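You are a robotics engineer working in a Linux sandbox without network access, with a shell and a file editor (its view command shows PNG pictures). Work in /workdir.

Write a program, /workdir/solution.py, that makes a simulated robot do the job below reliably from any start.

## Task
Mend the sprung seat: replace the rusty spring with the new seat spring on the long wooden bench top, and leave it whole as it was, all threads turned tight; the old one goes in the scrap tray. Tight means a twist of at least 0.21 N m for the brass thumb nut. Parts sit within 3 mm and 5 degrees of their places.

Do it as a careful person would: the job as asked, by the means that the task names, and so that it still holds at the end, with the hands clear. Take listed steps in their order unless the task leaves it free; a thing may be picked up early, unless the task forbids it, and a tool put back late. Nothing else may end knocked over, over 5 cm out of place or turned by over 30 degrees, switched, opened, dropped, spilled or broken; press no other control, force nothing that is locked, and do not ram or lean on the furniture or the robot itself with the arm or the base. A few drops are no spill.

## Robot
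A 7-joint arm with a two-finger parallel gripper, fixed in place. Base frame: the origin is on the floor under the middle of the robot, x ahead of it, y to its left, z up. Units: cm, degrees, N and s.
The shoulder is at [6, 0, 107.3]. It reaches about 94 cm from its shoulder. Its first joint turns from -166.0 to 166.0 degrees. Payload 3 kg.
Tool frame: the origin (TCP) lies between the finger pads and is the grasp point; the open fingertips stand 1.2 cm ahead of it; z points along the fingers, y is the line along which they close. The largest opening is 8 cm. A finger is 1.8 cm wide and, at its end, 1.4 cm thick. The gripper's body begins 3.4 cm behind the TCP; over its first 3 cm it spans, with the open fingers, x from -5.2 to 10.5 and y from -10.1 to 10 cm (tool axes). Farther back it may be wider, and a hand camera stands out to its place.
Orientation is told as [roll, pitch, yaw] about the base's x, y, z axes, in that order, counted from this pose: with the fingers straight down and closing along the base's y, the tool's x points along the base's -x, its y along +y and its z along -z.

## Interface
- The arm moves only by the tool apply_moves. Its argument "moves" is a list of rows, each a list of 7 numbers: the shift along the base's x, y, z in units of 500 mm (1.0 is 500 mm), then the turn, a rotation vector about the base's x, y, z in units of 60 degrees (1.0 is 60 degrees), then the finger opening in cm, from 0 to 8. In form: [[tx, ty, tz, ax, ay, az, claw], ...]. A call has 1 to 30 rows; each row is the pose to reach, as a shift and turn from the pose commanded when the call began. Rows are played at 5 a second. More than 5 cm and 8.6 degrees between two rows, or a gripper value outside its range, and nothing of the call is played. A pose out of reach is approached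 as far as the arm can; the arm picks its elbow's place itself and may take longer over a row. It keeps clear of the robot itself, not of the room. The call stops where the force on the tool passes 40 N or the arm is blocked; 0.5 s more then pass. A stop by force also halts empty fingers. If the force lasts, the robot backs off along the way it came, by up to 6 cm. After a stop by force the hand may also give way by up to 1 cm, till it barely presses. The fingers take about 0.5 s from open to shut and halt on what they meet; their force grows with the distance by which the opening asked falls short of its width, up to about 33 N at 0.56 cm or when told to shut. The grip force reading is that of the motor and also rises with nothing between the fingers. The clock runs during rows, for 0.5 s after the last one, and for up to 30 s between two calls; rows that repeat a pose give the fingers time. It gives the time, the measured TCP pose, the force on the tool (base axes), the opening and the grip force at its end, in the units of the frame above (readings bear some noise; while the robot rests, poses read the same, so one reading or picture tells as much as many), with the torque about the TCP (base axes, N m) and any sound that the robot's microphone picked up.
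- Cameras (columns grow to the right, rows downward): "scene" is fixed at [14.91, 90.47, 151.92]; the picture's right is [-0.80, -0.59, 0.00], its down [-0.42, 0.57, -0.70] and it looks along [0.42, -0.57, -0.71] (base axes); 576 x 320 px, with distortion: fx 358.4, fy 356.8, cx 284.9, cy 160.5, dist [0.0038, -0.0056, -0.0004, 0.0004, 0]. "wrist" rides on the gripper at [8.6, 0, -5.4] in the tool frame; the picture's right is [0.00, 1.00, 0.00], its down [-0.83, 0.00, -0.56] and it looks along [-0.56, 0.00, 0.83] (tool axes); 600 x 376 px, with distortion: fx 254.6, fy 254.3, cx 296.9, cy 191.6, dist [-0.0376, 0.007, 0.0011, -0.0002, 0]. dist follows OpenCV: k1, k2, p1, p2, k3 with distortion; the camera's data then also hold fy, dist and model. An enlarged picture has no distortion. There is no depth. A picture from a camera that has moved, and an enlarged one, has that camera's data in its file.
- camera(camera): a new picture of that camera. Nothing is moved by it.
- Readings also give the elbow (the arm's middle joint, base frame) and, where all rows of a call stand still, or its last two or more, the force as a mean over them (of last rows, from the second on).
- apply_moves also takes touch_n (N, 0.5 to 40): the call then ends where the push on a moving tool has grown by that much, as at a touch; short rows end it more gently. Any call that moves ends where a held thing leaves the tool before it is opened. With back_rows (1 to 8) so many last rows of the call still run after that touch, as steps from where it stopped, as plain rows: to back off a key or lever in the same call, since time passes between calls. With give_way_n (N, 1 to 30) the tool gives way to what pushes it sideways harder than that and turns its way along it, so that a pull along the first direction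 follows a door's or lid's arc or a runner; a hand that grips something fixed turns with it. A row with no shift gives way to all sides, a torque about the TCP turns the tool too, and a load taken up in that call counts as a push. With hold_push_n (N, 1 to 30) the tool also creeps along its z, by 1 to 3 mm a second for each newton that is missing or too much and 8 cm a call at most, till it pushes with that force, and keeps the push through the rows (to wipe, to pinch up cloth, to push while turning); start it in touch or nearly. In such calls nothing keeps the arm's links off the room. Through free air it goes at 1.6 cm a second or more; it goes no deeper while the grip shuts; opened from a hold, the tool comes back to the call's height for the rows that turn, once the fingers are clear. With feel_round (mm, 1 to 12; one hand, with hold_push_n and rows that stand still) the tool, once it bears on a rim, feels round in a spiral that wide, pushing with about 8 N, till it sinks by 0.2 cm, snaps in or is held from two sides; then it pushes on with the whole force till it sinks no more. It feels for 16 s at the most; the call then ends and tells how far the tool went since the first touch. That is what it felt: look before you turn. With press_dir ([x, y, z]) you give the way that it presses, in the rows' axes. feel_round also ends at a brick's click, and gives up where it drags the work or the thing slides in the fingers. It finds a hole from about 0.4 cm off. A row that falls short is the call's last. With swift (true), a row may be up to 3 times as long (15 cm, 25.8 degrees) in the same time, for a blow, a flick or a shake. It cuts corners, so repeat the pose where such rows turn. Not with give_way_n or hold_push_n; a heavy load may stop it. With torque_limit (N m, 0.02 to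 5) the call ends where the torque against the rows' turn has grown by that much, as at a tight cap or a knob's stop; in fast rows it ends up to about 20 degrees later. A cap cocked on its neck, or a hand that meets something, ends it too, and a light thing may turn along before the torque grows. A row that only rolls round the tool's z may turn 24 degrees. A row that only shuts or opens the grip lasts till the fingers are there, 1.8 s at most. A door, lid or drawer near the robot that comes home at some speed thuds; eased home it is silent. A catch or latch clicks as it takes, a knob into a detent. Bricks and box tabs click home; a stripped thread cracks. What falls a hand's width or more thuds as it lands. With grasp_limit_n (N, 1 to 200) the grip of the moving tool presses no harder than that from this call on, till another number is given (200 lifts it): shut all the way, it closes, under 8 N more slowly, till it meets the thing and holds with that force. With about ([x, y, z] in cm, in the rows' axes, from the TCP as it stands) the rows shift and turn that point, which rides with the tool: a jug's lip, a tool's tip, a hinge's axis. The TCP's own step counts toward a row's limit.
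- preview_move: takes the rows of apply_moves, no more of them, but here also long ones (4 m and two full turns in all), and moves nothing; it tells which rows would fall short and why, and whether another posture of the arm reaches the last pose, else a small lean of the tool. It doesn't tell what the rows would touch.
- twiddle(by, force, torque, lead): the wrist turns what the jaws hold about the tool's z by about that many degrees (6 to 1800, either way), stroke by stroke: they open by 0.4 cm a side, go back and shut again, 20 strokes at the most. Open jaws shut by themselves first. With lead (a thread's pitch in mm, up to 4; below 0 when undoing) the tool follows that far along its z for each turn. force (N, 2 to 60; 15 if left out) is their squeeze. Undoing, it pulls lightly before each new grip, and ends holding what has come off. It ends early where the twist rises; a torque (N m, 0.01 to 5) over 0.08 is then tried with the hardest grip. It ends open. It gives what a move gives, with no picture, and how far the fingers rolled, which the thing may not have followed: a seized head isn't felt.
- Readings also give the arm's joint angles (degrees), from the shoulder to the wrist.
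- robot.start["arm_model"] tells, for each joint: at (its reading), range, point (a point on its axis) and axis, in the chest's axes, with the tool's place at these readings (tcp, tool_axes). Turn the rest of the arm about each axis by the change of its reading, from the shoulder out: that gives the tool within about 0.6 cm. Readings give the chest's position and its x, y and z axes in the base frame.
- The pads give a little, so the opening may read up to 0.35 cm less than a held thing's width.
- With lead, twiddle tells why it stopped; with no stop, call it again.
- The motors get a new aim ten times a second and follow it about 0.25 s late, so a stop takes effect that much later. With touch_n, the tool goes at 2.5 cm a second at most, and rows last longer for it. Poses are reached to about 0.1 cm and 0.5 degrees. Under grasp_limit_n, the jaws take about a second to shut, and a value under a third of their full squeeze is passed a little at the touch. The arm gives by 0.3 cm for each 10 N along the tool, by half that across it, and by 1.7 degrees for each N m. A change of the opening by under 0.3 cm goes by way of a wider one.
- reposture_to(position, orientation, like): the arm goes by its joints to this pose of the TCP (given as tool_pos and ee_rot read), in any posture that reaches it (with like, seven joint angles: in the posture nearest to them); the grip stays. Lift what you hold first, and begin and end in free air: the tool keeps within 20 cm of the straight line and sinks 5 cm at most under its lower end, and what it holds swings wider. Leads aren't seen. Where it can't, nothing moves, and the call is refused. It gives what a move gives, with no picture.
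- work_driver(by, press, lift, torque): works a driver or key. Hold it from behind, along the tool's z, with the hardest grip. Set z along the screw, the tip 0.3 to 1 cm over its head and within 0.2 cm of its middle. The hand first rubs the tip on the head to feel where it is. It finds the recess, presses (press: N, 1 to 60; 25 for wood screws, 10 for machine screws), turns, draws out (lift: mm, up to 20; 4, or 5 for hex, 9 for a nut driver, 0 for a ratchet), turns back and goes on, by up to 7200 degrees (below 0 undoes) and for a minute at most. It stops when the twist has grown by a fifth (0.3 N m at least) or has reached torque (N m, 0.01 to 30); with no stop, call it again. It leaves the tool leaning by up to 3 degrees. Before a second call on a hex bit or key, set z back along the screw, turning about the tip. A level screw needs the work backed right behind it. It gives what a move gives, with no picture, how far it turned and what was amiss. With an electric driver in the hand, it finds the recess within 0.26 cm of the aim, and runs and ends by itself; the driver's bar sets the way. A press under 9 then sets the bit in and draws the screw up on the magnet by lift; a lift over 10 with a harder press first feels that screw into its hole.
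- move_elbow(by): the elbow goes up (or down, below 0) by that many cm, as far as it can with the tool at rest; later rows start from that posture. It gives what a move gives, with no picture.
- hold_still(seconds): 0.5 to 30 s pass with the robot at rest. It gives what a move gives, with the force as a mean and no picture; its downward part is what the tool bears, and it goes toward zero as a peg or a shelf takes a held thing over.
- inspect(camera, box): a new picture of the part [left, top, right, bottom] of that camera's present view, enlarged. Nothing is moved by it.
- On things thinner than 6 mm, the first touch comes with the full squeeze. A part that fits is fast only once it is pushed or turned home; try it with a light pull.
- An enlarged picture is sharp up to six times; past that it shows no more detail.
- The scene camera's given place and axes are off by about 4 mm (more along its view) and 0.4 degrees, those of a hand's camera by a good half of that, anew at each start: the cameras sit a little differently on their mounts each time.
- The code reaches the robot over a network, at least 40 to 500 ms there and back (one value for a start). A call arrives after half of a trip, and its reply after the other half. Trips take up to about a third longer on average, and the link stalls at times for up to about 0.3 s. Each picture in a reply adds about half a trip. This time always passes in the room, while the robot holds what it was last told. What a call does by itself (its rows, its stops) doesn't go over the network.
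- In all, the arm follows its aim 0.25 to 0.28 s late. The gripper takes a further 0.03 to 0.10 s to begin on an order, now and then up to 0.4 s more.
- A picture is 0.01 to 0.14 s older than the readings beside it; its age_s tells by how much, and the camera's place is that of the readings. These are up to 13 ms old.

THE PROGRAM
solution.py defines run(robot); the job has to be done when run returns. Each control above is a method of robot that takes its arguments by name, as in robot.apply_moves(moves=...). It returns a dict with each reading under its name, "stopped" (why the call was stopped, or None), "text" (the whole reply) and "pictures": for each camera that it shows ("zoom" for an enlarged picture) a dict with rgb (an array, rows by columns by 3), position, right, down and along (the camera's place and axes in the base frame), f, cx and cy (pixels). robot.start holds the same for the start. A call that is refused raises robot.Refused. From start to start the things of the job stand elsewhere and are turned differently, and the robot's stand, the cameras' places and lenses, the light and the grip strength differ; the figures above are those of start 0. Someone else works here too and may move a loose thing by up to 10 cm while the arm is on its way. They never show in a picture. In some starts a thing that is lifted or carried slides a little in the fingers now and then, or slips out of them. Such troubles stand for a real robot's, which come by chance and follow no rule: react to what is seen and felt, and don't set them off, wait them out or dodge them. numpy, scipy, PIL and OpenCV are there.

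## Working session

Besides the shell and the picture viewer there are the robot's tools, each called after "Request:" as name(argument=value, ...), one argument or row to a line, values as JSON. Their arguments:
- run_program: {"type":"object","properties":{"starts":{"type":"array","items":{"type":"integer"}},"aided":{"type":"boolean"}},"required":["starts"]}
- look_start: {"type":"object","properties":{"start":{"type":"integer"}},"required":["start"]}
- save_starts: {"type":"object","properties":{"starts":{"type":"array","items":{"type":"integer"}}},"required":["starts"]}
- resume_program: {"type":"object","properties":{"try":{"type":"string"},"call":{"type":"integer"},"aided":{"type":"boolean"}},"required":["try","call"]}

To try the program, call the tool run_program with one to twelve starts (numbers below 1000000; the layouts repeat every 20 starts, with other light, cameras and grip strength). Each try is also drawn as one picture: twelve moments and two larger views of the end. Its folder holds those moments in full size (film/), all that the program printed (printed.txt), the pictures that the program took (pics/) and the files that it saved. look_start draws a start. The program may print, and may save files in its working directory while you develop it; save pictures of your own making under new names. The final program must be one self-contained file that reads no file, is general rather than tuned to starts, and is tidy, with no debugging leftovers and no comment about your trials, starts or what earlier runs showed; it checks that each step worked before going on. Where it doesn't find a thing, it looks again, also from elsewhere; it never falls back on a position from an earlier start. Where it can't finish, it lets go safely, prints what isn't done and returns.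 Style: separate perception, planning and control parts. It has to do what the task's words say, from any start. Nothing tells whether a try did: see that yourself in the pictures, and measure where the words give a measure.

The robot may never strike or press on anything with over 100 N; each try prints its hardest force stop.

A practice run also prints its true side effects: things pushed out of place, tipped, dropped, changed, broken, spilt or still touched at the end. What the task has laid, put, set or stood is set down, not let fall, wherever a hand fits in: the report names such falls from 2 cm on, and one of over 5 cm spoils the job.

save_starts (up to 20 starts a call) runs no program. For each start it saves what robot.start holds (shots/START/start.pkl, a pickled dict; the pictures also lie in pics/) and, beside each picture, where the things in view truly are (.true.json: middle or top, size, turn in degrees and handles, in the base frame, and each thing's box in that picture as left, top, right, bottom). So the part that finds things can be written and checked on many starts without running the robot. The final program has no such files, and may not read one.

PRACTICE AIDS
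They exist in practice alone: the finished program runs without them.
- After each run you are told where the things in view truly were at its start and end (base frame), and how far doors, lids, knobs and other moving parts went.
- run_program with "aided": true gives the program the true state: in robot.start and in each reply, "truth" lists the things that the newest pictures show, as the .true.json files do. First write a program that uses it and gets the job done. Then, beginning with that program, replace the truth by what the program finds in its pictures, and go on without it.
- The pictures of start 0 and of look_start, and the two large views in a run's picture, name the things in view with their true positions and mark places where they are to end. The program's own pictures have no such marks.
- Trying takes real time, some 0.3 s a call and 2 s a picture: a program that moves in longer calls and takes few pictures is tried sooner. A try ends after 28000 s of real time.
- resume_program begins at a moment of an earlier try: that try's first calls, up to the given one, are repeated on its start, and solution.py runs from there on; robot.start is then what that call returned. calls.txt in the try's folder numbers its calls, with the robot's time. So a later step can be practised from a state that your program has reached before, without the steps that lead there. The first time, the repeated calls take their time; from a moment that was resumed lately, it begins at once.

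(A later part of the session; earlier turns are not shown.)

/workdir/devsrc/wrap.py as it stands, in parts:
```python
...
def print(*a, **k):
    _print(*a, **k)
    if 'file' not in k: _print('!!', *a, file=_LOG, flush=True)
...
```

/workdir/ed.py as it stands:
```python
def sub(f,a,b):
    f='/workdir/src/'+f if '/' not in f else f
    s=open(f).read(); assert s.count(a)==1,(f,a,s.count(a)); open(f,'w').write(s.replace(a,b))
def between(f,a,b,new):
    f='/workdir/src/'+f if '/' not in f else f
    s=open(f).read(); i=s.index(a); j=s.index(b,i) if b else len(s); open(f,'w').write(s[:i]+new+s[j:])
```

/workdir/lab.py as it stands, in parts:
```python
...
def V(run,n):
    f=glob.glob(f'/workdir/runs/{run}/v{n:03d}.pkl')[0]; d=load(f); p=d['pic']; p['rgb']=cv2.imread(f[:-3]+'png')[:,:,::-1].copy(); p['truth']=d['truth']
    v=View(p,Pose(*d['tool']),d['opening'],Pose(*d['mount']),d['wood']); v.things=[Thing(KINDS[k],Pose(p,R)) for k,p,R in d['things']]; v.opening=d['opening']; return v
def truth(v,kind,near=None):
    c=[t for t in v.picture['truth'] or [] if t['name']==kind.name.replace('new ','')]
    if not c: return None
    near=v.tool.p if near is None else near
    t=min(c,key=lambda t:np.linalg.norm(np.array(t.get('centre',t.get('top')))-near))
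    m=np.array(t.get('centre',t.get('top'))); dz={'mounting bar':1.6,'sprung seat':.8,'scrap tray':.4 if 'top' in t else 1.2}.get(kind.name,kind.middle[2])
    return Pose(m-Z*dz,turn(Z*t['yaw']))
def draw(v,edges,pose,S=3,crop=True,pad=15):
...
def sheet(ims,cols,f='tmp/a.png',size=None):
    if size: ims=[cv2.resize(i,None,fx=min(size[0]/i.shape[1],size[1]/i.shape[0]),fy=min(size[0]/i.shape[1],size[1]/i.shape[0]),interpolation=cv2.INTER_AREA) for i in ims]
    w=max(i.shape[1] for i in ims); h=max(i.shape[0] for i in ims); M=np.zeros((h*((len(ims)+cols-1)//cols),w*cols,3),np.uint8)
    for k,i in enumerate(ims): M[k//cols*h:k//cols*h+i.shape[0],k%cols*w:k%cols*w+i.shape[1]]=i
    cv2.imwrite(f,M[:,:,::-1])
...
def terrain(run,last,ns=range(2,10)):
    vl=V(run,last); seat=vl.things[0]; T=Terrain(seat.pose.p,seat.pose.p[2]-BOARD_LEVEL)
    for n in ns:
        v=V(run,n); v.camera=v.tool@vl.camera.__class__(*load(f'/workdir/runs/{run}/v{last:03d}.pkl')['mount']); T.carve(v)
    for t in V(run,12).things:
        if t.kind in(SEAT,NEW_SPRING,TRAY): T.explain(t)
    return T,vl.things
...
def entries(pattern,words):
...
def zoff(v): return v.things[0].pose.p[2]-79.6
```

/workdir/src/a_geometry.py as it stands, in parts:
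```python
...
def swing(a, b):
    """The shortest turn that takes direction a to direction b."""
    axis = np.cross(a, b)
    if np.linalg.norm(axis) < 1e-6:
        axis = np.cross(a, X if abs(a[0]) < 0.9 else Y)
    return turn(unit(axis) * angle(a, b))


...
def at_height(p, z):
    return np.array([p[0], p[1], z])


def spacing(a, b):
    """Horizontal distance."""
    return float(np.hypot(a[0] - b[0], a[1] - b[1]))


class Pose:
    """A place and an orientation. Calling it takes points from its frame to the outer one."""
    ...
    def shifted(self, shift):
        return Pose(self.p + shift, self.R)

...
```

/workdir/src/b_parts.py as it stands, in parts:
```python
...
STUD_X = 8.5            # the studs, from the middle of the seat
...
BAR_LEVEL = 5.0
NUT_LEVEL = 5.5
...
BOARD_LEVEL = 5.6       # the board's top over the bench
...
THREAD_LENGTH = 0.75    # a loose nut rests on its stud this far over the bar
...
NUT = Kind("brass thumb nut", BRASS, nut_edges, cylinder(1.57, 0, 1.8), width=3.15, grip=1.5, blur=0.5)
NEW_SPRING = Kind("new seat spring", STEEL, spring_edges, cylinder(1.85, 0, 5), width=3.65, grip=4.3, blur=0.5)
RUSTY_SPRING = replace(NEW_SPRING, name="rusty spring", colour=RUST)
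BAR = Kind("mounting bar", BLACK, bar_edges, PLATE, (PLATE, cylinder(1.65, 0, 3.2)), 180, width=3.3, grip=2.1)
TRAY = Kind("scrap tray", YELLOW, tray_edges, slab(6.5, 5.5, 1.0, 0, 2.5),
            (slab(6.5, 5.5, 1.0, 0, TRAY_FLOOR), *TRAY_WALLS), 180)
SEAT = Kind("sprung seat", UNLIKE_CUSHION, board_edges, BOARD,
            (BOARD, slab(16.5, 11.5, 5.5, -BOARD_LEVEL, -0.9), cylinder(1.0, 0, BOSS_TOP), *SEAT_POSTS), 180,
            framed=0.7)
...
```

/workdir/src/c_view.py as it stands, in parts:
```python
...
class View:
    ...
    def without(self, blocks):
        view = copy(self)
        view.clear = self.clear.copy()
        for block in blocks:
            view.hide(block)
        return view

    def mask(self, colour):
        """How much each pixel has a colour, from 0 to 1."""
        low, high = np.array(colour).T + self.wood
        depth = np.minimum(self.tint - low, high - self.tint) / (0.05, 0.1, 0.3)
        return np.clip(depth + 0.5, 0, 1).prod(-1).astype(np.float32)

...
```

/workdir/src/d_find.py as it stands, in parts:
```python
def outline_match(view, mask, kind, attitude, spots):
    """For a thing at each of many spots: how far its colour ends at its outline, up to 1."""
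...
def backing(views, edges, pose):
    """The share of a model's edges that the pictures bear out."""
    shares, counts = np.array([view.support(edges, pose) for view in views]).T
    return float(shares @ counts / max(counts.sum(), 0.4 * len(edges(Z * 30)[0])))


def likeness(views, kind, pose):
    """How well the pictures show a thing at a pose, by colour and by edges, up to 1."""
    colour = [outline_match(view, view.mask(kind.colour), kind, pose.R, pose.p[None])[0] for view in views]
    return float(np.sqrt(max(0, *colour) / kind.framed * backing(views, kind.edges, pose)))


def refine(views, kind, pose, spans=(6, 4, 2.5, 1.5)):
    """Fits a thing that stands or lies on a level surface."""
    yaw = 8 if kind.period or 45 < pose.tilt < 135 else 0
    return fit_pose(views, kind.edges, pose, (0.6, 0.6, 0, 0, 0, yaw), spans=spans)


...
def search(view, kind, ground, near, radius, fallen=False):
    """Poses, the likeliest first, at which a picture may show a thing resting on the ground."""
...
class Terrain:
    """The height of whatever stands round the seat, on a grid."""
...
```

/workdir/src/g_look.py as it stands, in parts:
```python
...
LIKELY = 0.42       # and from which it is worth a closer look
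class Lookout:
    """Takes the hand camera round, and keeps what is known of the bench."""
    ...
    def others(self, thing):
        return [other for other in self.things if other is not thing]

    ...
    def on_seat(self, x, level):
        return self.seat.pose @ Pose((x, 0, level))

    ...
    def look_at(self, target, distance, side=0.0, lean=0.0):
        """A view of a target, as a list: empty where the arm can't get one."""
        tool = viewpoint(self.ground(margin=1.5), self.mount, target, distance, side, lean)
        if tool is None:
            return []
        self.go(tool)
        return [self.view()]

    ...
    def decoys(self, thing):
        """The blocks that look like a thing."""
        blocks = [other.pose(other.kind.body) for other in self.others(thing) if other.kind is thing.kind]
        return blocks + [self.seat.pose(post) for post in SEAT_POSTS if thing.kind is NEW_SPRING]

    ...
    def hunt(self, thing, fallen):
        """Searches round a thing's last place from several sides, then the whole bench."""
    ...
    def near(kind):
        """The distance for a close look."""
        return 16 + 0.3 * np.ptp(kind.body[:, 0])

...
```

```bash
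cd /workdir; cat src/g_look.py src/h_job.py
```

```text
# ======================================================================================
# Looking about: where the things are
# ======================================================================================

SURE = 0.55         # the likeness from which a thing counts as seen
LIKELY = 0.42       # and from which it is worth a closer look


class Lookout:
    """Takes the hand camera round, and keeps what is known of the bench."""

    def __init__(self, arm):
        self.arm = arm
        self.mount = arm.tool.inverse() @ camera_pose(arm.robot.start["pictures"]["wrist"])
        self.wood = self.terrain = self.seat = None
        self.things = []

    def others(self, thing):
        return [other for other in self.things if other is not thing]

    def ground(self, without=None, margin=1.0):
        return self.terrain.ground(self.others(without), margin)

    def on_seat(self, x, level):
        return self.seat.pose @ Pose((x, 0, level))

    def view(self):
        return View(self.arm.picture(), self.arm.tool, self.arm.opening, self.mount, self.wood)

    def go(self, tool):
        """Takes the empty hand to a pose, well over everything on the way."""
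        path = route(self.ground(margin=1.5), self.arm.aim, tool, hand_points(self.arm.claw), 2.5)
        self.arm.travel([*path, stance(tool)], BRISK)

    def look_at(self, target, distance, side=0.0, lean=0.0):
        """A view of a target, as a list: empty where the arm can't get one."""
        tool = viewpoint(self.ground(margin=1.5), self.mount, target, distance, side, lean)
        if tool is None:
            return []
        self.go(tool)
        return [self.view()]

    def sweep(self):
        """Views from high up, across all that the arm reaches."""
        for away, side in product((42, 58), (15, 45, -15, 75, -45)):
            tool = aimed(SHOULDER + turn(Z * side) @ X * away + Z * 6, side)
            here = stance(self.arm.aim)
            self.arm.travel([here + np.eye(6)[2] * max(0, tool.p[2] - here[2]), stance(tool)], BRISK)
            yield self.view()

    def survey(self):
        """Finds the seat, learns from it how the camera sits on the hand, and maps the bench."""
        self.arm.open(8.0)
        for first in self.sweep():
            pose = spot_seat(first)
            if pose is not None:
                break
        else:
            raise Failure("the seat wasn't found")
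        pose = Pose(pose.p, turn(Z * wrap(pose.yaw, bearing(pose.p) - 90, 180)))
        self.wood, self.seat = first.wood, Thing(SEAT, pose)
        self.bar = Thing(BAR, self.on_seat(0, BAR_LEVEL))
        self.things = [self.seat, self.bar]
        self.terrain = Terrain(pose.p, pose.p[2] - BOARD_LEVEL)
        views = []
        for distance, side, lean in ((30, 0, 0), (21, -20, 20), (21, -75, 0), (20, -15, 0), (21, 60, 0), (24, 150, 0)):
            views += self.look_at(pose(Z * 3), distance, side, lean)
        self.mount, pose = fit_mount(views, self.mount, whole_seat_edges, pose)
        if backing(views, whole_seat_edges, pose) < 0.55:
            raise Mishap("the views of the seat don't agree")
        self.seat.pose, self.bar.pose = pose, pose @ Pose(Z * BAR_LEVEL)
        self.nuts = [Thing(NUT, self.on_seat(x, NUT_LEVEL)) for x in (-STUD_X, STUD_X)]
        self.rusty = Thing(RUSTY_SPRING, pose)
        self.things += [*self.nuts, self.rusty]
        self.terrain = Terrain(pose.p, pose.p[2] - BOARD_LEVEL)
        for x in (-26, 26):
            views += self.look_at(pose((x, -6, -BOARD_LEVEL)), 40)
        for view in views:
            self.terrain.carve(view)
        self.terrain.explain(self.seat)
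        self.spring, self.tray = (self.discover(kind, views[-2:]) for kind in (NEW_SPRING, TRAY))

    def discover(self, kind, views):
        thing = Thing(kind, self.seat.pose)
        if not self.pursue(thing, views, 55):
            self.hunt(thing, fallen=False)
        self.things.append(thing)
        self.terrain.explain(thing)
        return thing

    def decoys(self, thing):
        """The blocks that look like a thing."""
        blocks = [other.pose(other.kind.body) for other in self.others(thing) if other.kind is thing.kind]
        return blocks + [self.seat.pose(post) for post in SEAT_POSTS if thing.kind is NEW_SPRING]

    def confirm(self, thing, views, pose=None):
        """Whether views show a thing at or very near a pose (else its last); notes where exactly."""
        if not views:
            return False
        fit = refine(views, thing.kind, pose or thing.pose)
        seen = likeness(views, thing.kind, fit) > SURE
        if seen:
            thing.pose = fit
        return seen

    def pursue(self, thing, views, radius, fallen=False):
        """Searches views for a thing, and takes a closer look at what may be it."""
        kind, found = thing.kind, []
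        ground = self.terrain.ground([] if kind is SEAT else self.others(thing), clutter=False)
        for view in (view.without(self.decoys(thing)) for view in views):
            poses = search(view, kind, ground, thing.middle, radius, fallen)
            found += [(likeness([view], kind, pose), pose, view) for pose in poses]
        for score, pose, view in sorted(found, key=lambda entry: -entry[0])[:3]:
            if score > LIKELY:
                closer = self.look_at(pose(kind.middle), self.near(kind))
                if self.confirm(thing, closer, pose) and backing([view], kind.edges, refine([view], kind, thing.pose)) > 0.3:
                    return True
        return False

    def hunt(self, thing, fallen):
        """Searches round a thing's last place from several sides, then the whole bench."""
        last = at_height(thing.middle, self.terrain.bench + 3)
        for distance, side in ((30, 0), (30, 80), (32, -80), (34, 160)):
            if self.pursue(thing, self.look_at(last, distance, side), 22, fallen):
                return
        if not any(self.pursue(thing, [view], 65, fallen) for view in self.sweep()):
            raise Failure(f"the {thing.kind.name} wasn't found")

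    @staticmethod
    def near(kind):
        """The distance for a close look."""
        return 16 + 0.3 * np.ptp(kind.body[:, 0])

    def locate(self, thing):
        """Finds a loose thing, which may have been moved or have fallen."""
        if not self.confirm(thing, self.look_at(thing.middle, self.near(thing.kind))):
            self.hunt(thing, fallen=thing is not self.tray)

    def seat_in_place(self, view):
        fit = refine([view], SEAT, self.seat.pose)
        return backing([view], board_edges, fit) > 0.3 and spacing(fit.p, self.seat.pose.p) < 0.25 and \
            abs(wrap(fit.yaw - self.seat.pose.yaw)) < 1

    def locate_seat(self):
        """Makes sure of the seat's place; what stands on it moves with it."""
        before = self.seat.pose
        views = self.look_at(before(Z * 3), 24)
        if views and self.seat_in_place(views[0]):
            return
        riders = [thing for thing in self.others(self.seat)
                  if np.all(np.abs(before.inverse()(thing.middle)[:2]) < (15, 10))]
        if not self.confirm(self.seat, views):
            self.hunt(self.seat, fallen=False)
        views = [view for side in (-60, 0, 60) for view in self.look_at(self.seat.pose(Z * 3), 22, side)]
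        fit = refine(views, SEAT, self.seat.pose)
        self.seat.pose = Pose(fit.p, turn(Z * wrap(fit.yaw, before.yaw, 180)))
        for thing in riders:
            thing.pose = self.seat.pose @ before.inverse() @ thing.pose


# ======================================================================================
# The job
# ======================================================================================

ATTEMPTS = 6
CLEARANCE = 1.6         # under a carried thing, which may slide down in the fingers
STROKE = 280.0          # degrees that the wrist turns a nut in one grip
SEATED_TWIST = 0.15     # the twist at which a nut has met the bar
TIGHT_TWIST = 0.25      # the 0.21 N m that count as tight, and the sensor's noise
FIRM_TWIST = 0.31       # the twist to stop at, if the fingers don't slip before


class Hand:
    """Picks things up, carries them and sets them down."""

    def __init__(self, arm, lookout):
        self.arm, self.lookout = arm, lookout
        self.thing = None       # what is held,
        self.held = None        # its pose in the tool frame,
        self.first = None       # the same when it was gripped, and what the camera made of it then,
        self.seen = None        # and what the camera makes of it now, if it finds it

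    def pick_up(self, thing):
        arm, lookout, kind = self.arm, self.lookout, thing.kind
        lookout.locate(thing)
        ways = grips(thing, lookout.ground(thing)) or grips(thing, lookout.ground(thing, 0.5))
        if not ways:
            raise Mishap("there is no room to grip it")
        tool, held = ways[0]
        arm.claw = kind.width + OPEN_BY
        planned = thing.pose = tool @ held
        lookout.go(tool.shifted(-APPROACH * tool.axis))
        if not lookout.confirm(thing, [lookout.view()]) or spacing(thing.pose.p, planned.p) > 0.6:
            raise Mishap("it is no longer where it was")
        tool = tool.shifted(thing.pose.p - planned.p)
        if not arm.feel_to(tool, SLOW):
            raise Mishap("the hand met something on its way in")
        arm.grip(kind.width)
        self.take(thing)

    def take(self, thing):
        """Notes how a thing sits in the fingers, while it still rests on its support."""
        view = self.lookout.view()
        self.thing = thing
        self.held = view.tool.inverse() @ refine([view], thing.kind, thing.pose, spans=(8, 5, 3, 2))
        self.seen, backed = see_in_hand(view, thing.kind, self.held)
        self.first = (self.held, self.seen, backed)

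    def check_grip(self):
        """Notes any slide of the thing in the fingers. Gives the view."""
        view, kind = self.lookout.view(), self.thing.kind
        held, first, clearly = self.first
        seen, backed = see_in_hand(view, kind, self.seen or first, tilts=(0,))
        if backed < 0.8 * clearly:
            self.arm.rest()
            seen, backed = see_in_hand(view, kind, self.seen or first, tilts=np.arange(-42, 43, 6))
        self.seen = seen if backed > 0.35 else None
        if self.seen:
            self.held = slide(view, kind, first, seen) @ held
        return view

    def way_to(self, tool, clearance):
        kind, ground = self.thing.kind, self.lookout.ground(self.thing)
        return route(ground, self.arm.aim, tool, hand_points(kind.width), clearance, self.held(kind.bulk))

    def carry(self, tool):
        """Lifts the held thing and takes it, low and feeling its way, to just over a tool pose."""
        if not self.arm.feel_to(tool_pose(self.way_to(tool, CLEARANCE)[0]), SLOW, TUG):
            raise Mishap("it doesn't come up")
        for higher in (0, 1.5, 3, 5):
            self.check_grip()
            if self.arm.follow(self.way_to(tool, CLEARANCE + higher), STEADY, touch_n=BRUSH):
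                return
        raise Mishap("it met something on the way")

    def height_over(self, goal):
        """How far the held thing's lowest point is over where it will be at its goal."""
        pose, kind = self.arm.tool @ self.held, self.thing.kind
        return pose.p[2] - kind.depth(pose.R) - goal.p[2] + kind.depth(goal.R)

    def lower(self, goal):
        """Lowers the held thing till it bears. Tells how high over its goal it is."""
        arm = self.arm
        if arm.feel_to(arm.aim.shifted(-Z * (self.height_over(goal) + 0.8)), CREEP):
            raise Mishap("it met nothing where it was to be set down")
        self.check_grip()
        return self.height_over(goal)

    def let_go(self):
        """Opens the fingers and draws the hand back."""
        arm = self.arm
        if self.thing is not None:
            pose, kind = arm.tool @ self.held, self.thing.kind
            ground = self.lookout.terrain.ground(self.lookout.others(self.thing), clutter=False)
            if arm.gripped is None:
                pose = Pose(at_height(pose.p, ground(pose.p)), swing(pose.axis, Z) @ pose.R)
            self.thing.pose, self.thing = pose, None
            arm.open(kind.width + OPEN_BY)
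        elif arm.claw == 0:
            arm.open(min(8.0, arm.opening + OPEN_BY))
        arm.move(arm.aim.shifted(-APPROACH * arm.aim.axis), STEADY)

    def set_down(self, goal, tool):
        """Sets the held thing down on level ground, and checks that it stands there."""
        thing = self.thing
        self.carry(tool)
        self.check_grip()
        if self.lower(goal) > 0.6:
            raise Mishap("it bears on something")
        self.let_go()
        pose = thing.pose
        thing.pose = Pose(at_height(pose.p, goal.p[2]), swing(pose.axis, goal.axis) @ pose.R)
        if not self.lookout.confirm(thing, [self.lookout.view()]):
            self.lookout.locate(thing)

    def park(self):
        """Sets the held thing down on the bare bench."""
        lookout, thing = self.lookout, self.thing
        room = lookout.terrain.room(lookout.others(thing))
        spots = parking_spots(thing.kind, room, lookout.terrain.bench, self.arm.tool, lookout.seat.pose)
        self.set_down(*parking(thing.kind, self.held, spots, lookout.ground(thing), self.arm.aim))

    def fit(self, goal, rim_height):
        """Puts the held thing onto its studs or boss. False where the grip doesn't allow it."""
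        arm, lookout, thing = self.arm, self.lookout, self.thing
        ground = lookout.ground(thing)
        tool = placing(thing.kind, self.held, goal, ground, arm.aim)
        if tool is None or tool.tilt < 155:
            return False
        self.carry(tool)
        for attempt in range(4):
            view = self.check_grip()
            tool = placing(thing.kind, self.held, goal, ground, arm.aim)
            if tool is None or not self.seen or not lookout.seat_in_place(view):
                return False
            arm.settle(tool.shifted(Z * (rim_height + 0.5)))
            high = self.lower(goal)
            if high > 0.35:
                arm.feel_for_hole()
                self.check_grip()
                high = self.height_over(goal)
            if abs(high) < 0.35 and spacing((arm.tool @ self.held).p, goal.p) < 0.5:
                self.let_go()
                thing.pose = Pose(goal.p, swing(thing.pose.axis, Z) @ thing.pose.R)
                return True
            arm.move(arm.aim.shifted(Z * (rim_height + 0.7 - high)), SLOW)
        return False


class Job:
    def __init__(self, robot):
        self.arm = Arm(robot)
        self.lookout = Lookout(self.arm)
        self.hand = Hand(self.arm, self.lookout)

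    def steps(self):
        lookout = self.lookout
        return [
            ("find the parts", lookout.survey),
            ("take the first nut off", lambda: self.take_off(lookout.nuts[0], -STUD_X)),
            ("take the second nut off", lambda: self.take_off(lookout.nuts[1], STUD_X)),
            ("lift the bar off", lambda: self.put_aside(lookout.bar)),
            ("put the rusty spring in the scrap tray", self.scrap),
            ("fit the new spring", lambda: self.put_on(lookout.spring, 0, 0, BOSS_TOP)),
            ("put the bar back", lambda: self.put_on(lookout.bar, 0, BAR_LEVEL, STUD_TOP - BAR_LEVEL)),
            ("screw the first nut on", lambda: self.screw_on(lookout.nuts[0], -STUD_X)),
            ("screw the second nut on", lambda: self.screw_on(lookout.nuts[1], STUD_X)),
            ("tighten the first nut", lambda: self.tighten(-STUD_X)),
            ("tighten the second nut", lambda: self.tighten(STUD_X)),
            ("check the work", self.check),
        ]

    def do(self, name, step):
        for _ in range(ATTEMPTS):
            try:
                return step()
            except Mishap as mishap:
                print(f"{name}: {mishap}")
                self.recover()
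        raise Failure("it went wrong again and again")

    def recover(self):
        """Gets the hand empty and clear, setting down what it still holds."""
        if self.hand.thing is not None and self.arm.gripped:
            with suppress(Mishap):
                self.hand.park()
                return
        with suppress(Mishap):
            if self.hand.thing is not None and self.arm.gripped:
                self.arm.feel_to(self.arm.aim.shifted(-Z * 20), SLOW)
        with suppress(Mishap):
            self.hand.let_go()

    def put_aside(self, thing):
        """Takes a thing off the seat, unless it lies on the bench already."""
        if self.hand.thing is not thing:
            self.lookout.locate(thing)
            if thing.pose.p[2] < self.lookout.terrain.bench + 0.3 and thing.pose.tilt < 10:
                return
            self.hand.pick_up(thing)
        self.hand.park()
        if thing.pose.tilt > 10:
            raise Mishap("it doesn't stand upright")

    def put_on(self, thing, x, level, rim_height):
        lookout = self.lookout
        lookout.locate_seat()
        self.hand.pick_up(thing)
        goal = lookout.on_seat(x, level)
        if not self.hand.fit(goal, rim_height):
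            raise Mishap("it can't be put on from this grip")
        lookout.locate(thing)
        if np.linalg.norm(thing.pose.p - goal.p) > 0.28 or thing.pose.tilt > 4:
            raise Mishap("it doesn't sit in its place")

    def scrap(self):
        lookout, hand, rusty = self.lookout, self.hand, self.lookout.rusty
        lookout.locate(lookout.tray)
        hand.pick_up(rusty)
        goal = lookout.tray.pose @ Pose(Z * TRAY_FLOOR)
        tool = placing(rusty.kind, hand.held, goal, lookout.ground(rusty), self.arm.aim)
        if tool is None:
            raise Mishap("it can't be set in the tray from this grip")
        hand.set_down(goal, tool)
        if not self.scrapped():
            raise Mishap("it isn't in the tray")

    def scrapped(self):
        lookout = self.lookout
        lookout.locate(lookout.tray)
        lookout.locate(lookout.rusty)
        return np.all(np.abs(lookout.tray.pose.inverse()(lookout.rusty.middle)) < (5, 4, 3.5))

    def grip_nut(self, x, risen, roll, arrive=False):
        """Takes a fresh grip on the nut of a stud, with the wrist at a roll."""
        arm = self.arm
        place = self.lookout.on_seat(x, NUT_LEVEL + risen + NUT.grip).p
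        yaw = bearing(place) + roll
        if arrive:
            arm.claw = NUT.width + OPEN_BY
            self.lookout.go(aimed(place + Z * APPROACH, 0))
            if not self.lookout.seat_in_place(self.lookout.view()):
                raise Mishap("the seat has moved")
            if not arm.feel_to(aimed(place, 0), SLOW):
                raise Mishap("the hand met something on its way to the nut")
        else:
            arm.open(NUT.width + 1.3)
        arm.roll(yaw - stance(arm.aim)[5], place, 22)
        if spacing(arm.tool.p, place) > 0.08:
            arm.settle(aimed(place, yaw))
        arm.grip(NUT.width)
        return place

    def take_off(self, nut, x):
        """Unscrews a nut, if it is still on its stud, and puts it aside."""
        arm, lookout = self.arm, self.lookout
        lookout.locate_seat()
        if spacing(nut.pose.p, lookout.on_seat(x, 0).p) < 0.5:
            for stroke in range(14):
                risen = min(nut.pose.p[2] - lookout.on_seat(x, NUT_LEVEL).p[2], THREAD_LENGTH)
                place = self.grip_nut(x, risen, ROLL_RANGE[0] + 5, arrive=stroke == 0)
                rise = min(STROKE / 360 * THREAD_PITCH, THREAD_LENGTH - risen)
                arm.roll(STROKE, place + Z * rise, 22)
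                nut.pose = lookout.on_seat(x, NUT_LEVEL + risen + rise)
                if risen + rise > THREAD_LENGTH - 0.01 and self.comes_off(nut, x):
                    break
            else:
                raise Failure("the nut doesn't come off")
        self.put_aside(nut)

    def comes_off(self, nut, x):
        """Tries the nut with a light pull, and keeps it in hand if it is free."""
        arm = self.arm
        self.grip_nut(x, THREAD_LENGTH, -bearing(nut.pose.p))
        self.hand.take(nut)
        if arm.feel_to(arm.aim.shifted(Z * 0.6), CREEP):
            return True
        self.hand.thing = None
        return False

    def screw_on(self, nut, x):
        arm, lookout = self.arm, self.lookout
        lookout.locate_seat()
        if spacing(nut.pose.p, lookout.on_seat(x, 0).p) > 0.5:
            self.put_on(nut, x, NUT_LEVEL + THREAD_LENGTH, STUD_TOP - NUT_LEVEL - THREAD_LENGTH)
        for stroke in range(14):
            risen = max(nut.pose.p[2] - lookout.on_seat(x, NUT_LEVEL).p[2], 0)
            place = self.grip_nut(x, risen, ROLL_RANGE[1] - 5, arrive=stroke == 0)
            sink = min(STROKE / 360 * THREAD_PITCH, risen)
            nut.pose = lookout.on_seat(x, NUT_LEVEL + risen - sink)
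            pace = 22 if risen > 2 * THREAD_PITCH else 10
            if not arm.roll(-STROKE, place - Z * sink, pace, torque_limit=SEATED_TWIST):
                break
        self.hand.let_go()
        views = [view for side in (-50, 30) for view in lookout.look_at(nut.middle, 16, side, 15)]
        nut.pose = fit_pose(views, nut_edges, nut.pose, (0.1, 0.1, 0.5, 0, 0, 0))
        if nut.pose.p[2] > lookout.on_seat(x, NUT_LEVEL).p[2] + 0.15:
            raise Mishap("the nut isn't down on the bar")

    def tighten(self, x):
        """Turns a nut in small steps till it stands the twist with the wrist at rest."""
        arm = self.arm
        self.lookout.locate_seat()
        for stroke in range(6):
            place, twists = self.grip_nut(x, 0, 20, arrive=stroke == 0), []
            while len(twists) < 16 and max(twists, default=0) < FIRM_TWIST:
                arm.roll(-3, place, 3)
                twists.append(arm.twist)
            if max(twists) > TIGHT_TWIST:
                return self.hand.let_go()
        raise Mishap("the nut doesn't get tight")

    def check(self):
        lookout = self.lookout
        if not self.scrapped():
            self.scrap()
        lookout.locate_seat()
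        views = lookout.look_at(lookout.seat.pose(Z * 3), 30)
        if backing(views, whole_seat_edges, lookout.seat.pose) < 0.5:
            raise Failure("the seat doesn't look whole")


def run(robot):
    job = Job(robot)
    steps = job.steps()
    for done, (name, step) in enumerate(steps):
        try:
            job.do(name, step)
        except (Failure, robot.Refused) as failure:
            with suppress(Failure, robot.Refused):
                job.recover()
            print(f"Stopped: {failure}. Not done: {'; '.join(name for name, _ in steps[done:])}.")
            return
    print("The seat is mended.")
```

```bash
cd /workdir; cat devsrc/wrap.py lg.sh ed.py lab.py t25.py; ls runs | tail -40
```

```text
# ---- development log ----
import pickle as _pk, traceback as _tb, sys as _sys
np.set_printoptions(precision=2, suppress=True, linewidth=200)
_S = dict(n=0, truth={}, arm=None, clock=0, pics=True)
_LOG = open('log.txt', 'w')
_print = print
def print(*a, **k):
    _print(*a, **k)
    if 'file' not in k: _print('!!', *a, file=_LOG, flush=True)
def _log(*a):
    print(f"{_S['clock']:6.1f}", *a, file=_LOG, flush=True)
def _tr(name, near):
    c = [t for t in _S['truth'].get('last') or [] if t['name'] == name.replace('new ', '')]
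    if not c: return None
    return min(c, key=lambda t: np.linalg.norm(np.array(t.get('centre', t.get('top'))) - near))
def _cmp(kind, pose):
    mid = pose(Z * {'mounting bar': 1.6, 'sprung seat': 0.75, 'scrap tray': .4}.get(kind.name, kind.middle[2]))
    t = _tr(kind.name, mid)
    if t is None: return f"at{mid} tilt{pose.tilt:.0f}"
    return f"at{mid} tilt{pose.tilt:.0f}/{t.get('tilt')} err{mid - t.get('centre', t.get('top'))}" + (f" dyaw{wrap(pose.yaw - t['yaw'], 0, 180):.1f}" if kind.period else '')
def _wrap(cls, name, after):
    old = getattr(cls, name)
    def new(self, *a, **k):
        r = old(self, *a, **k); after(self, r, *a, **k); return r
    setattr(cls, name, new)
class _Robot:
    def __init__(s, r): s.r = r; s.start = r.start; s.Refused = r.Refused
    def __getattr__(s, n):
        f = getattr(s.r, n)
        def g(**k):
            r = f(**k)
            if 'clock' in r: _S['clock'] = r['clock']
            if n == 'camera': _S['truth']['last'] = r.get('truth')
            if n == 'apply_moves':
                o = {a: b for a, b in k.items() if a != 'moves'}
                if _S.get('step', '').startswith('tighten') and len(k['moves']) == 3 and abs(k['moves'][-1][5]) > .01:
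                    _S.setdefault('tw', []).append(r['ft_torque'][2])
                if r['stopped'] or 'short' in r['text']:
                    _log('  move', o, r['tool_pos'], r['ee_rot'], 'F', r['force'], 'T', r['ft_torque'][2], 'op', r['opening'], (r['stopped'] or r['text'][-200:])[11:70].replace('\n', ' '))
                if 'sound' in r['text'] or 'hear' in r['text']:
                    _log('  SOUND', [l for l in r['text'].split('\n') if 'sound' in l or 'hear' in l])
            return r
        return g
def _saveview(self, v):
    _S['n'] += 1; n = _S['n']
    cv2.imwrite(f'v{n:03d}.png', v.picture['rgb'][:, :, ::-1])
    p = {k: x for k, x in v.picture.items() if k != 'rgb'}
    _pk.dump(dict(pic=p, tool=(v.tool.p, v.tool.R), opening=self.arm.opening, mount=(self.mount.p, self.mount.R), wood=v.wood,
                  truth=_S['truth'].get('last'), things=[(t.kind.name, t.pose.p, t.pose.R) for t in self.things]), open(f'v{n:03d}.pkl', 'wb'))
_wrap(Lookout, 'view', _saveview)
_old_like = likeness
def likeness(views, kind, pose):
    r = _old_like(views, kind, pose); _S['like'] = r; return r
_wrap(Lookout, 'confirm', lambda s, r, thing, views, pose=None: _log(f"v{_S['n']} confirm", thing.kind.name, r, f"{_S.get('like', 0):.2f}" if views else 'NOVIEW', _cmp(thing.kind, thing.pose) if r else ''))
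_wrap(Lookout, 'survey', lambda s, r: _log('survey seat', s.seat.pose.p, round(s.seat.pose.yaw, 1)))
_wrap(Lookout, 'seat_in_place', lambda s, r, v: r or _log(f"v{_S['n']} SEAT NOT IN PLACE", refine([v], SEAT, s.seat.pose).p - s.seat.pose.p, backing([v], board_edges, refine([v], SEAT, s.seat.pose))))
_old_see = see_in_hand
def see_in_hand(view, kind, expected, tilts=()):
    r = _old_see(view, kind, expected, tilts); _S['see'] = (r[0].p - expected.p, rotvec(r[0].R @ expected.R.T)[1].round(), round(r[1], 2), len(tilts) > 1); return r
_wrap(Hand, 'take', lambda s, r, t: _log(f"v{_S['n']} take", t.kind.name, 'held', s.held.p, 'op', s.arm.opening, 'stance', stance(s.arm.tool)[3:].round(), 'free', *_S['see'], _cmp(t.kind, s.arm.tool @ s.held)))
_wrap(Hand, 'check_grip', lambda s, r: _log(f"v{_S['n']} grip", *_S['see'], _cmp(s.thing.kind, s.arm.tool @ s.held)))
_wrap(Hand, 'lower', lambda s, r, goal: _log('lowered', round(r, 2), 'off', (s.arm.tool @ s.held).p - goal.p))
_old_do = Job.do
def _do(self, name, step):
    _log('==', name); _S['step'] = name; r = _old_do(self, name, step)
    if _S.get('tw'): _log('twists', _S.pop('tw'))
    return r
Job.do = _do
_run = run
def run(robot):
    try:
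        _run(_Robot(robot))
    except Exception:
        print(_tb.format_exc())
    _log('end')
#!/bin/bash
sed -E "s/the force on the tool changed.*/touch/; s/the torque grew.*/torque/; s/'//g; s/brass thumb //; s/  +/ /g; s/\[ /[/g; s/ False at/ at/; s/confirm/cf/" $1/log.txt | sed -n "${2:-1},${3:-400}p" | cut -c1-210
def sub(f,a,b):
    f='/workdir/src/'+f if '/' not in f else f
    s=open(f).read(); assert s.count(a)==1,(f,a,s.count(a)); open(f,'w').write(s.replace(a,b))
def between(f,a,b,new):
    f='/workdir/src/'+f if '/' not in f else f
    s=open(f).read(); i=s.index(a); j=s.index(b,i) if b else len(s); open(f,'w').write(s[:i]+new+s[j:])
import pickle,glob,sys,time
def build(files): return ''.join(open(f).read() for f in files)
exec(build(sorted(glob.glob('/workdir/src/*.py'))))
def load(f): return pickle.load(open(f,'rb'))
def toolpose(r): return Pose(r['tool_pos'],Rotation.from_euler('xyz',r['ee_rot'],degrees=True).as_matrix()@FINGERS_DOWN)
KINDS={k.name:k for k in(NUT,NEW_SPRING,RUSTY_SPRING,BAR,TRAY,SEAT)}
def V(run,n):
    f=glob.glob(f'/workdir/runs/{run}/v{n:03d}.pkl')[0]; d=load(f); p=d['pic']; p['rgb']=cv2.imread(f[:-3]+'png')[:,:,::-1].copy(); p['truth']=d['truth']
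    v=View(p,Pose(*d['tool']),d['opening'],Pose(*d['mount']),d['wood']); v.things=[Thing(KINDS[k],Pose(p,R)) for k,p,R in d['things']]; v.opening=d['opening']; return v
def truth(v,kind,near=None):
    c=[t for t in v.picture['truth'] or [] if t['name']==kind.name.replace('new ','')]
    if not c: return None
    near=v.tool.p if near is None else near
    t=min(c,key=lambda t:np.linalg.norm(np.array(t.get('centre',t.get('top')))-near))
    m=np.array(t.get('centre',t.get('top'))); dz={'mounting bar':1.6,'sprung seat':.8,'scrap tray':.4 if 'top' in t else 1.2}.get(kind.name,kind.middle[2])
    return Pose(m-Z*dz,turn(Z*t['yaw']))
def draw(v,edges,pose,S=3,crop=True,pad=15):
    im=cv2.resize(v.picture['rgb'],None,fx=S,fy=S,interpolation=cv2.INTER_CUBIC)
    pts,n,found,w=v.trace(edges,pose,2); uv=v.project(pose(pts))
    for a,b,k in zip(uv,found,w):
        cv2.circle(im,tuple(int(q) for q in np.round((a+.5)*S-.5)),1+S//4,(0,255,255) if k>.5 and np.linalg.norm(a-b)<1.2 else (255,0,255),-1)
    cs,_=cv2.findContours(cv2.resize((1-v.clear).astype(np.uint8),None,fx=S,fy=S,interpolation=0),cv2.RETR_LIST,cv2.CHAIN_APPROX_NONE); cv2.drawContours(im,cs,-1,(255,0,0),1)
    if crop and len(uv):
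        lo=np.maximum((uv.min(0)-pad)*S,0).astype(int); hi=((uv.max(0)+pad)*S).astype(int); im=im[lo[1]:hi[1],lo[0]:hi[0]]
    return im
def sheet(ims,cols,f='tmp/a.png',size=None):
    if size: ims=[cv2.resize(i,None,fx=min(size[0]/i.shape[1],size[1]/i.shape[0]),fy=min(size[0]/i.shape[1],size[1]/i.shape[0]),interpolation=cv2.INTER_AREA) for i in ims]
    w=max(i.shape[1] for i in ims); h=max(i.shape[0] for i in ims); M=np.zeros((h*((len(ims)+cols-1)//cols),w*cols,3),np.uint8)
    for k,i in enumerate(ims): M[k//cols*h:k//cols*h+i.shape[0],k%cols*w:k%cols*w+i.shape[1]]=i
    cv2.imwrite(f,M[:,:,::-1])
np.set_printoptions(precision=2,suppress=True,linewidth=170)
def terrain(run,last,ns=range(2,10)):
    vl=V(run,last); seat=vl.things[0]; T=Terrain(seat.pose.p,seat.pose.p[2]-BOARD_LEVEL)
    for n in ns:
        v=V(run,n); v.camera=v.tool@vl.camera.__class__(*load(f'/workdir/runs/{run}/v{last:03d}.pkl')['mount']); T.carve(v)
    for t in V(run,12).things:
        if t.kind in(SEAT,NEW_SPRING,TRAY): T.explain(t)
    return T,vl.things
def tmap(T,things,margin=0):
    h=T.ground(things,margin)(T.cells)-T.bench
    im=cv2.applyColorMap(np.clip(h*12,0,255).astype(np.uint8),cv2.COLORMAP_TURBO)[:,:,::-1].copy(); im[(h<=0)&(T.clutter>0)]=90; im[(h<=0)&(T.clutter<=0)]=255
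    return cv2.resize(im[::-1,::-1],None,fx=2,fy=2,interpolation=0)
import re,os
def entries(pattern,words):
    for f in sorted(glob.glob(f'/workdir/runs/{pattern}/log.txt')):
        run=f.split('/')[-2]; last=None
        for l in open(f):
            m=re.match(r'\s*[\d.]+ v(\d+) (take|grip|confirm) (.*)',l)
            if not m: continue
            k=[k for k in KINDS.values() if m[3].startswith(k.name)]
            if m[2]=='take': last=k[0]
            if m[2] in words: yield run,int(m[1]),m[2],k[0] if k else last,l
def zoff(v): return v.things[0].pose.p[2]-79.6
# search for resting things from an offset, fallen allowed
from lab import *
from collections import defaultdict
R=defaultdict(list); cache={}
for i,(run,n,w,k,l) in enumerate(entries('019_*',('confirm',))):
    if ' True ' not in l or n<12 or i%4: continue
    v=V(run,n); m=np.array([float(x) for x in re.search(r'at\[(.*?)\]',l)[1].split()]); T=truth(v,k,m)
    if T is None: continue
    T=T.shifted(Z*zoff(v)); seat=v.things[0]; me=min([t for t in v.things if t.kind is k],key=lambda t:spacing(t.pose.p,T.p)); others=[t for t in v.things if t is not me]
    Te=Terrain(seat.pose.p,seat.pose.p[2]-BOARD_LEVEL); g=Te.ground([] if k is SEAT else others,clutter=False)
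    vv=v.without([o.pose(o.kind.body) for o in others if o.kind is k]+[seat.pose(p) for p in SEAT_POSTS if k is NEW_SPRING])
    t=time.time(); c=sorted([(likeness([vv],k,p),spacing(p(k.middle),T(k.middle)),p.tilt,p.p[2]-T.p[2]) for p in search(vv,k,g,T.p+[4,-5,0],22,k is not TRAY)],reverse=True); t=time.time()-t
    ok=bool(c) and c[0][1]<.4 and c[0][2]<5 and abs(c[0][3])<.3
    R[k.name].append((ok,t,max([a[0] for a in c if a[1]>.6 or a[2]>5],default=0)))
    if not ok: print(run,n,k.name,T.p,np.array(c[:2]).tolist() and np.round(c[:2],2).tolist())
for k,a in R.items():
    a=np.array(a); print(k,len(a),a[:,0].mean(),'time',a[:,1].max(),'best wrong',np.percentile(a[:,2],(50,90,100)))
009_start9
010_start1
011_start1
012_start3
013_start3
014_start13
014_start3
014_start6
015_start0
015_start11
015_start17
015_start19
015_start2
015_start4
015_start5
015_start8
016_start2
016_start5
017_start0
017_start1
017_start10
017_start12
017_start17
017_start18
017_start4
017_start7
018_start17
019_start10
019_start17
019_start23
019_start26
019_start29
019_start31
019_start33
019_start34
019_start35
019_start36
019_start39
019_start7
020_start9
```

```bash
cd /workdir; cat > /tmp/e1.py <<'EOF'
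import sys; sys.path.insert(0,'/workdir')
from ed import *
sub('g_look.py','''    def confirm(self, thing, views, pose=None):''','''    def homes(self, thing):
        """The free places on the seat where a thing of its kind slips over a stud or the boss."""
        places = {NUT: [(x, NUT_LEVEL + THREAD_LENGTH) for x in (-STUD_X, STUD_X)], BAR: [(0, BAR_LEVEL)],
                  NEW_SPRING: [(0, 0)], RUSTY_SPRING: [(0, 0)]}.get(thing.kind, [])
        poses = [self.on_seat(*place) for place in places]
        return [pose for pose in poses if all(spacing(other.pose.p, pose.p) > 1 for other in self.others(thing)
                                              if other.kind.body is thing.kind.body)]

    def landing(self, thing, pose):
        """Where a thing most likely comes to rest when it falls from a pose."""
        level = self.terrain.ground(self.others(thing), clutter=False)(pose.p)
        below = Pose(at_height(pose.p, level), swing(pose.axis, Z) @ pose.R)
        return next((home for home in self.homes(thing) if spacing(home.p, pose.p) < 0.7), below)

    def confirm(self, thing, views, pose=None):''')
between('g_look.py','    def pursue(','    def hunt(','''    def candidates(self, thing, view, near, radius, fallen):
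        """The poses at which a view may show a thing, each with its likeness."""
        kind, view = thing.kind, view.without(self.decoys(thing))
        ground = self.terrain.ground([] if kind is SEAT else self.others(thing), clutter=False)
        poses = search(view, kind, ground, near, radius, fallen) + self.homes(thing)
        return [(likeness([view], kind, pose), pose) for pose in poses]

    def pursue(self, thing, views, radius, fallen=False):
        """Searches views for a thing, and takes a closer look at what may be it."""
        kind = thing.kind
        found = [(*entry, view) for view in views for entry in self.candidates(thing, view, thing.middle, radius, fallen)]
        for score, pose, view in sorted(found, key=lambda entry: -entry[0])[:3]:
            for closer in self.look_at(pose(kind.middle), self.near(kind)) if score > LIKELY else []:
                again = self.candidates(thing, closer, pose(kind.middle), 3, fallen)
                again.append((likeness([closer], kind, refine([closer], kind, pose)), pose))
                if self.confirm(thing, [closer], max(again, key=lambda entry: entry[0])[1]) and \\
                        backing([view], kind.edges, refine([view], kind, thing.pose)) > 0.3:
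                    return True
        return False

''')
sub('h_job.py','''            ground = self.lookout.terrain.ground(self.lookout.others(self.thing), clutter=False)
            if arm.gripped is None:
                pose = Pose(at_height(pose.p, ground(pose.p)), swing(pose.axis, Z) @ pose.R)
            self.thing.pose, self.thing = pose, None
''','''            self.thing.pose, self.thing = self.lookout.landing(self.thing, pose), None
''')
EOF
python /tmp/e1.py; grep -n "let_go" src/*.py
```

```text
src/h_job.py:89:    def let_go(self):
src/h_job.py:107:        self.let_go()
src/h_job.py:140:                self.let_go()
src/h_job.py:189:            self.hand.let_go()
src/h_job.py:291:        self.hand.let_go()
src/h_job.py:307:                return self.hand.let_go()
```

```bash
cd /workdir; cat > t25.py <<'EOF'
# search for resting things from an offset, fallen allowed
from lab import *
from collections import defaultdict
R=defaultdict(list)
def outlook(v):
    L=Lookout.__new__(Lookout); L.things=v.things; L.seat=v.things[0]; L.terrain=Terrain(L.seat.pose.p,L.seat.pose.p[2]-BOARD_LEVEL); return L
for i,(run,n,w,k,l) in enumerate(entries(sys.argv[1],('confirm',))):
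    if ' True ' not in l or n<14 or i%int(sys.argv[2]): continue
    v=V(run,n); m=np.array([float(x) for x in re.search(r'at\[(.*?)\]',l)[1].split()]); T=truth(v,k,m)
    mine=[t for t in v.things if t.kind is k]
    if T is None or not mine: continue
    T=T.shifted(Z*zoff(v)); me=min(mine,key=lambda t:spacing(t.pose.p,T.p)); L=outlook(v)
    t=time.time(); c=sorted([(s,spacing(p(k.middle),T(k.middle)),p.tilt,p.p[2]-T.p[2]) for s,p in L.candidates(me,v,T.p+[4,-5,0],22,k is not TRAY)],reverse=True); t=time.time()-t
    ok=bool(c) and c[0][1]<.4 and c[0][2]<5 and abs(c[0][3])<.3
    R[k.name].append((ok,t,max([a[0] for a in c if a[1]>.6 or a[2]>5],default=0)))
    if not ok: print(run,n,k.name,T.p,np.array(c[:2]).tolist() and np.round(c[:2],2).tolist())
for k,a in R.items():
    a=np.array(a); print(k,len(a),a[:,0].mean(),'time',a[:,1].max(),'best wrong',np.percentile(a[:,2],(50,90,100)))
EOF
time python t25.py '019_*' 2
```

```text
019_start17 42 scrap tray [51.   11.1  73.97] [[0.26, 1.94, 0.0, 0.0], [0.24, 1.31, 0.0, 0.0]]
019_start17 97 scrap tray [51.   11.1  73.97] [[0.38, 1.38, 0.0, 0.0], [0.37, 0.62, 0.0, 0.0]]
019_start35 47 rusty spring [ 50.4  -13.3   74.39] [[0.46, 0.81, 90.0, 1.81], [0.44, 0.61, 0.0, 0.0]]
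019_start7 56 scrap tray [ 53.1  -13.3   73.94] [[0.42, 0.77, 0.0, 0.0], [0.27, 5.62, 0.0, 0.0]]
019_start7 102 scrap tray [ 53.1  -13.3   73.94] [[0.35, 1.08, 0.0, 0.0], [0.3, 7.75, 0.0, 0.0]]
brass thumb nut 39 1.0 time 0.6569371223449707 best wrong [0.56 0.6  0.69]
mounting bar 42 1.0 time 1.9580364227294922 best wrong [0.36 0.4  0.46]
scrap tray 16 0.75 time 1.1185362339019775 best wrong [0.38 0.47 0.49]
rusty spring 29 0.9655172413793104 time 0.783515214920044 best wrong [0.38 0.46 0.54]
new seat spring 19 1.0 time 0.8076598644256592 best wrong [0.46 0.51 0.6 ]
real	2m7.217s
user	2m12.149s
sys	0m5.019s
```

```bash
cd /workdir; cat > t26.py <<'EOF'
from lab import *
ims=[]
for run,n,k in(('019_start17',42,TRAY),('019_start17',97,TRAY),('019_start7',56,TRAY),('019_start35',47,RUSTY_SPRING)):
    v=V(run,n); T=truth(v,k).shifted(Z*zoff(v)); m=v.mask(k.colour)
    print(outline_match(v,m,k,T.R,T.p[None]),likeness([v],k,T),T.yaw)
    ims+=[draw(v,k.edges,T,1,crop=False),np.uint8(np.dstack([m]*3)*255)]
    g=lambda c: np.full(len(c),T.p[2])
    for p in search(v,k,g,T.p+[4,-5,0],22,k is not TRAY): print('   ',p.p-T.p,round(p.yaw),round(likeness([v],k,p),2))
sheet(ims,2,size=(480,300))
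EOF
python t26.py
```

```text
[0.61] 0.7404211935672839 -79.0
    [-0.04 -0.01  0.  ] 101 0.74
    [ 0.01 -0.29  0.  ] 101 0.53
    [-0.41  1.9   0.  ] 101 0.26
    [-0.89  4.48  0.  ] 101 0.18
    [ 0.78 -4.27  0.  ] 101 0.18
    [-1.48  7.66  0.  ] 100 0.18
    [-6.43 -1.26  0.  ] 101 0.1
    [ 1.25 -6.48  0.  ] 102 0.09
[0.63] 0.7292440826937117 -79.0
    [-0.06 -0.    0.  ] 101 0.76
    [-0.06 -0.    0.  ] 101 0.76
    [-0.92  4.48  0.  ] 101 0.19
    [0.73 1.17 0.  ] 11 0.38
    [ 0.77 -4.23  0.  ] 101 0.17
    [-7.05 -1.39  0.  ] 102 0.14
    [ 1.14 -6.1   0.  ] 101 0.11
    [-1.55  7.68  0.  ] 101 0.2
[0.71] 0.8010752388489247 -95.0
    [0.01 0.04 0.  ] 85 0.8
    [0.07 0.77 0.  ] 85 0.42
    [-0.07 -0.9   0.  ] 85 0.23
    [-0.35 -4.49  0.  ] 86 0.16
    [-8.99  0.2   0.  ] 7 0.09
    [0.36 5.61 0.  ] 87 0.27
    [10.2  -6.34  0.  ] 129 0.0
    [-1.23 -7.93  0.  ] 79 0.21
[0.81] 0.866675615113588 -126.0
    [0.6  0.14 0.  ] 0 0.44
    [-1.72  0.21  1.81] 0 0.46
    [ 3.16 -0.75  1.81] 156 0.3
    [-0.37 -2.57  1.81] 46 0.24
    [ 1.45 -2.15  1.81] 79 0.29
    [ 2.88 -1.3   1.81] 123 0.19
    [ 4.63 -2.34  1.81] 138 0.32
    [1.29 0.16 1.81] 0 0.25
```

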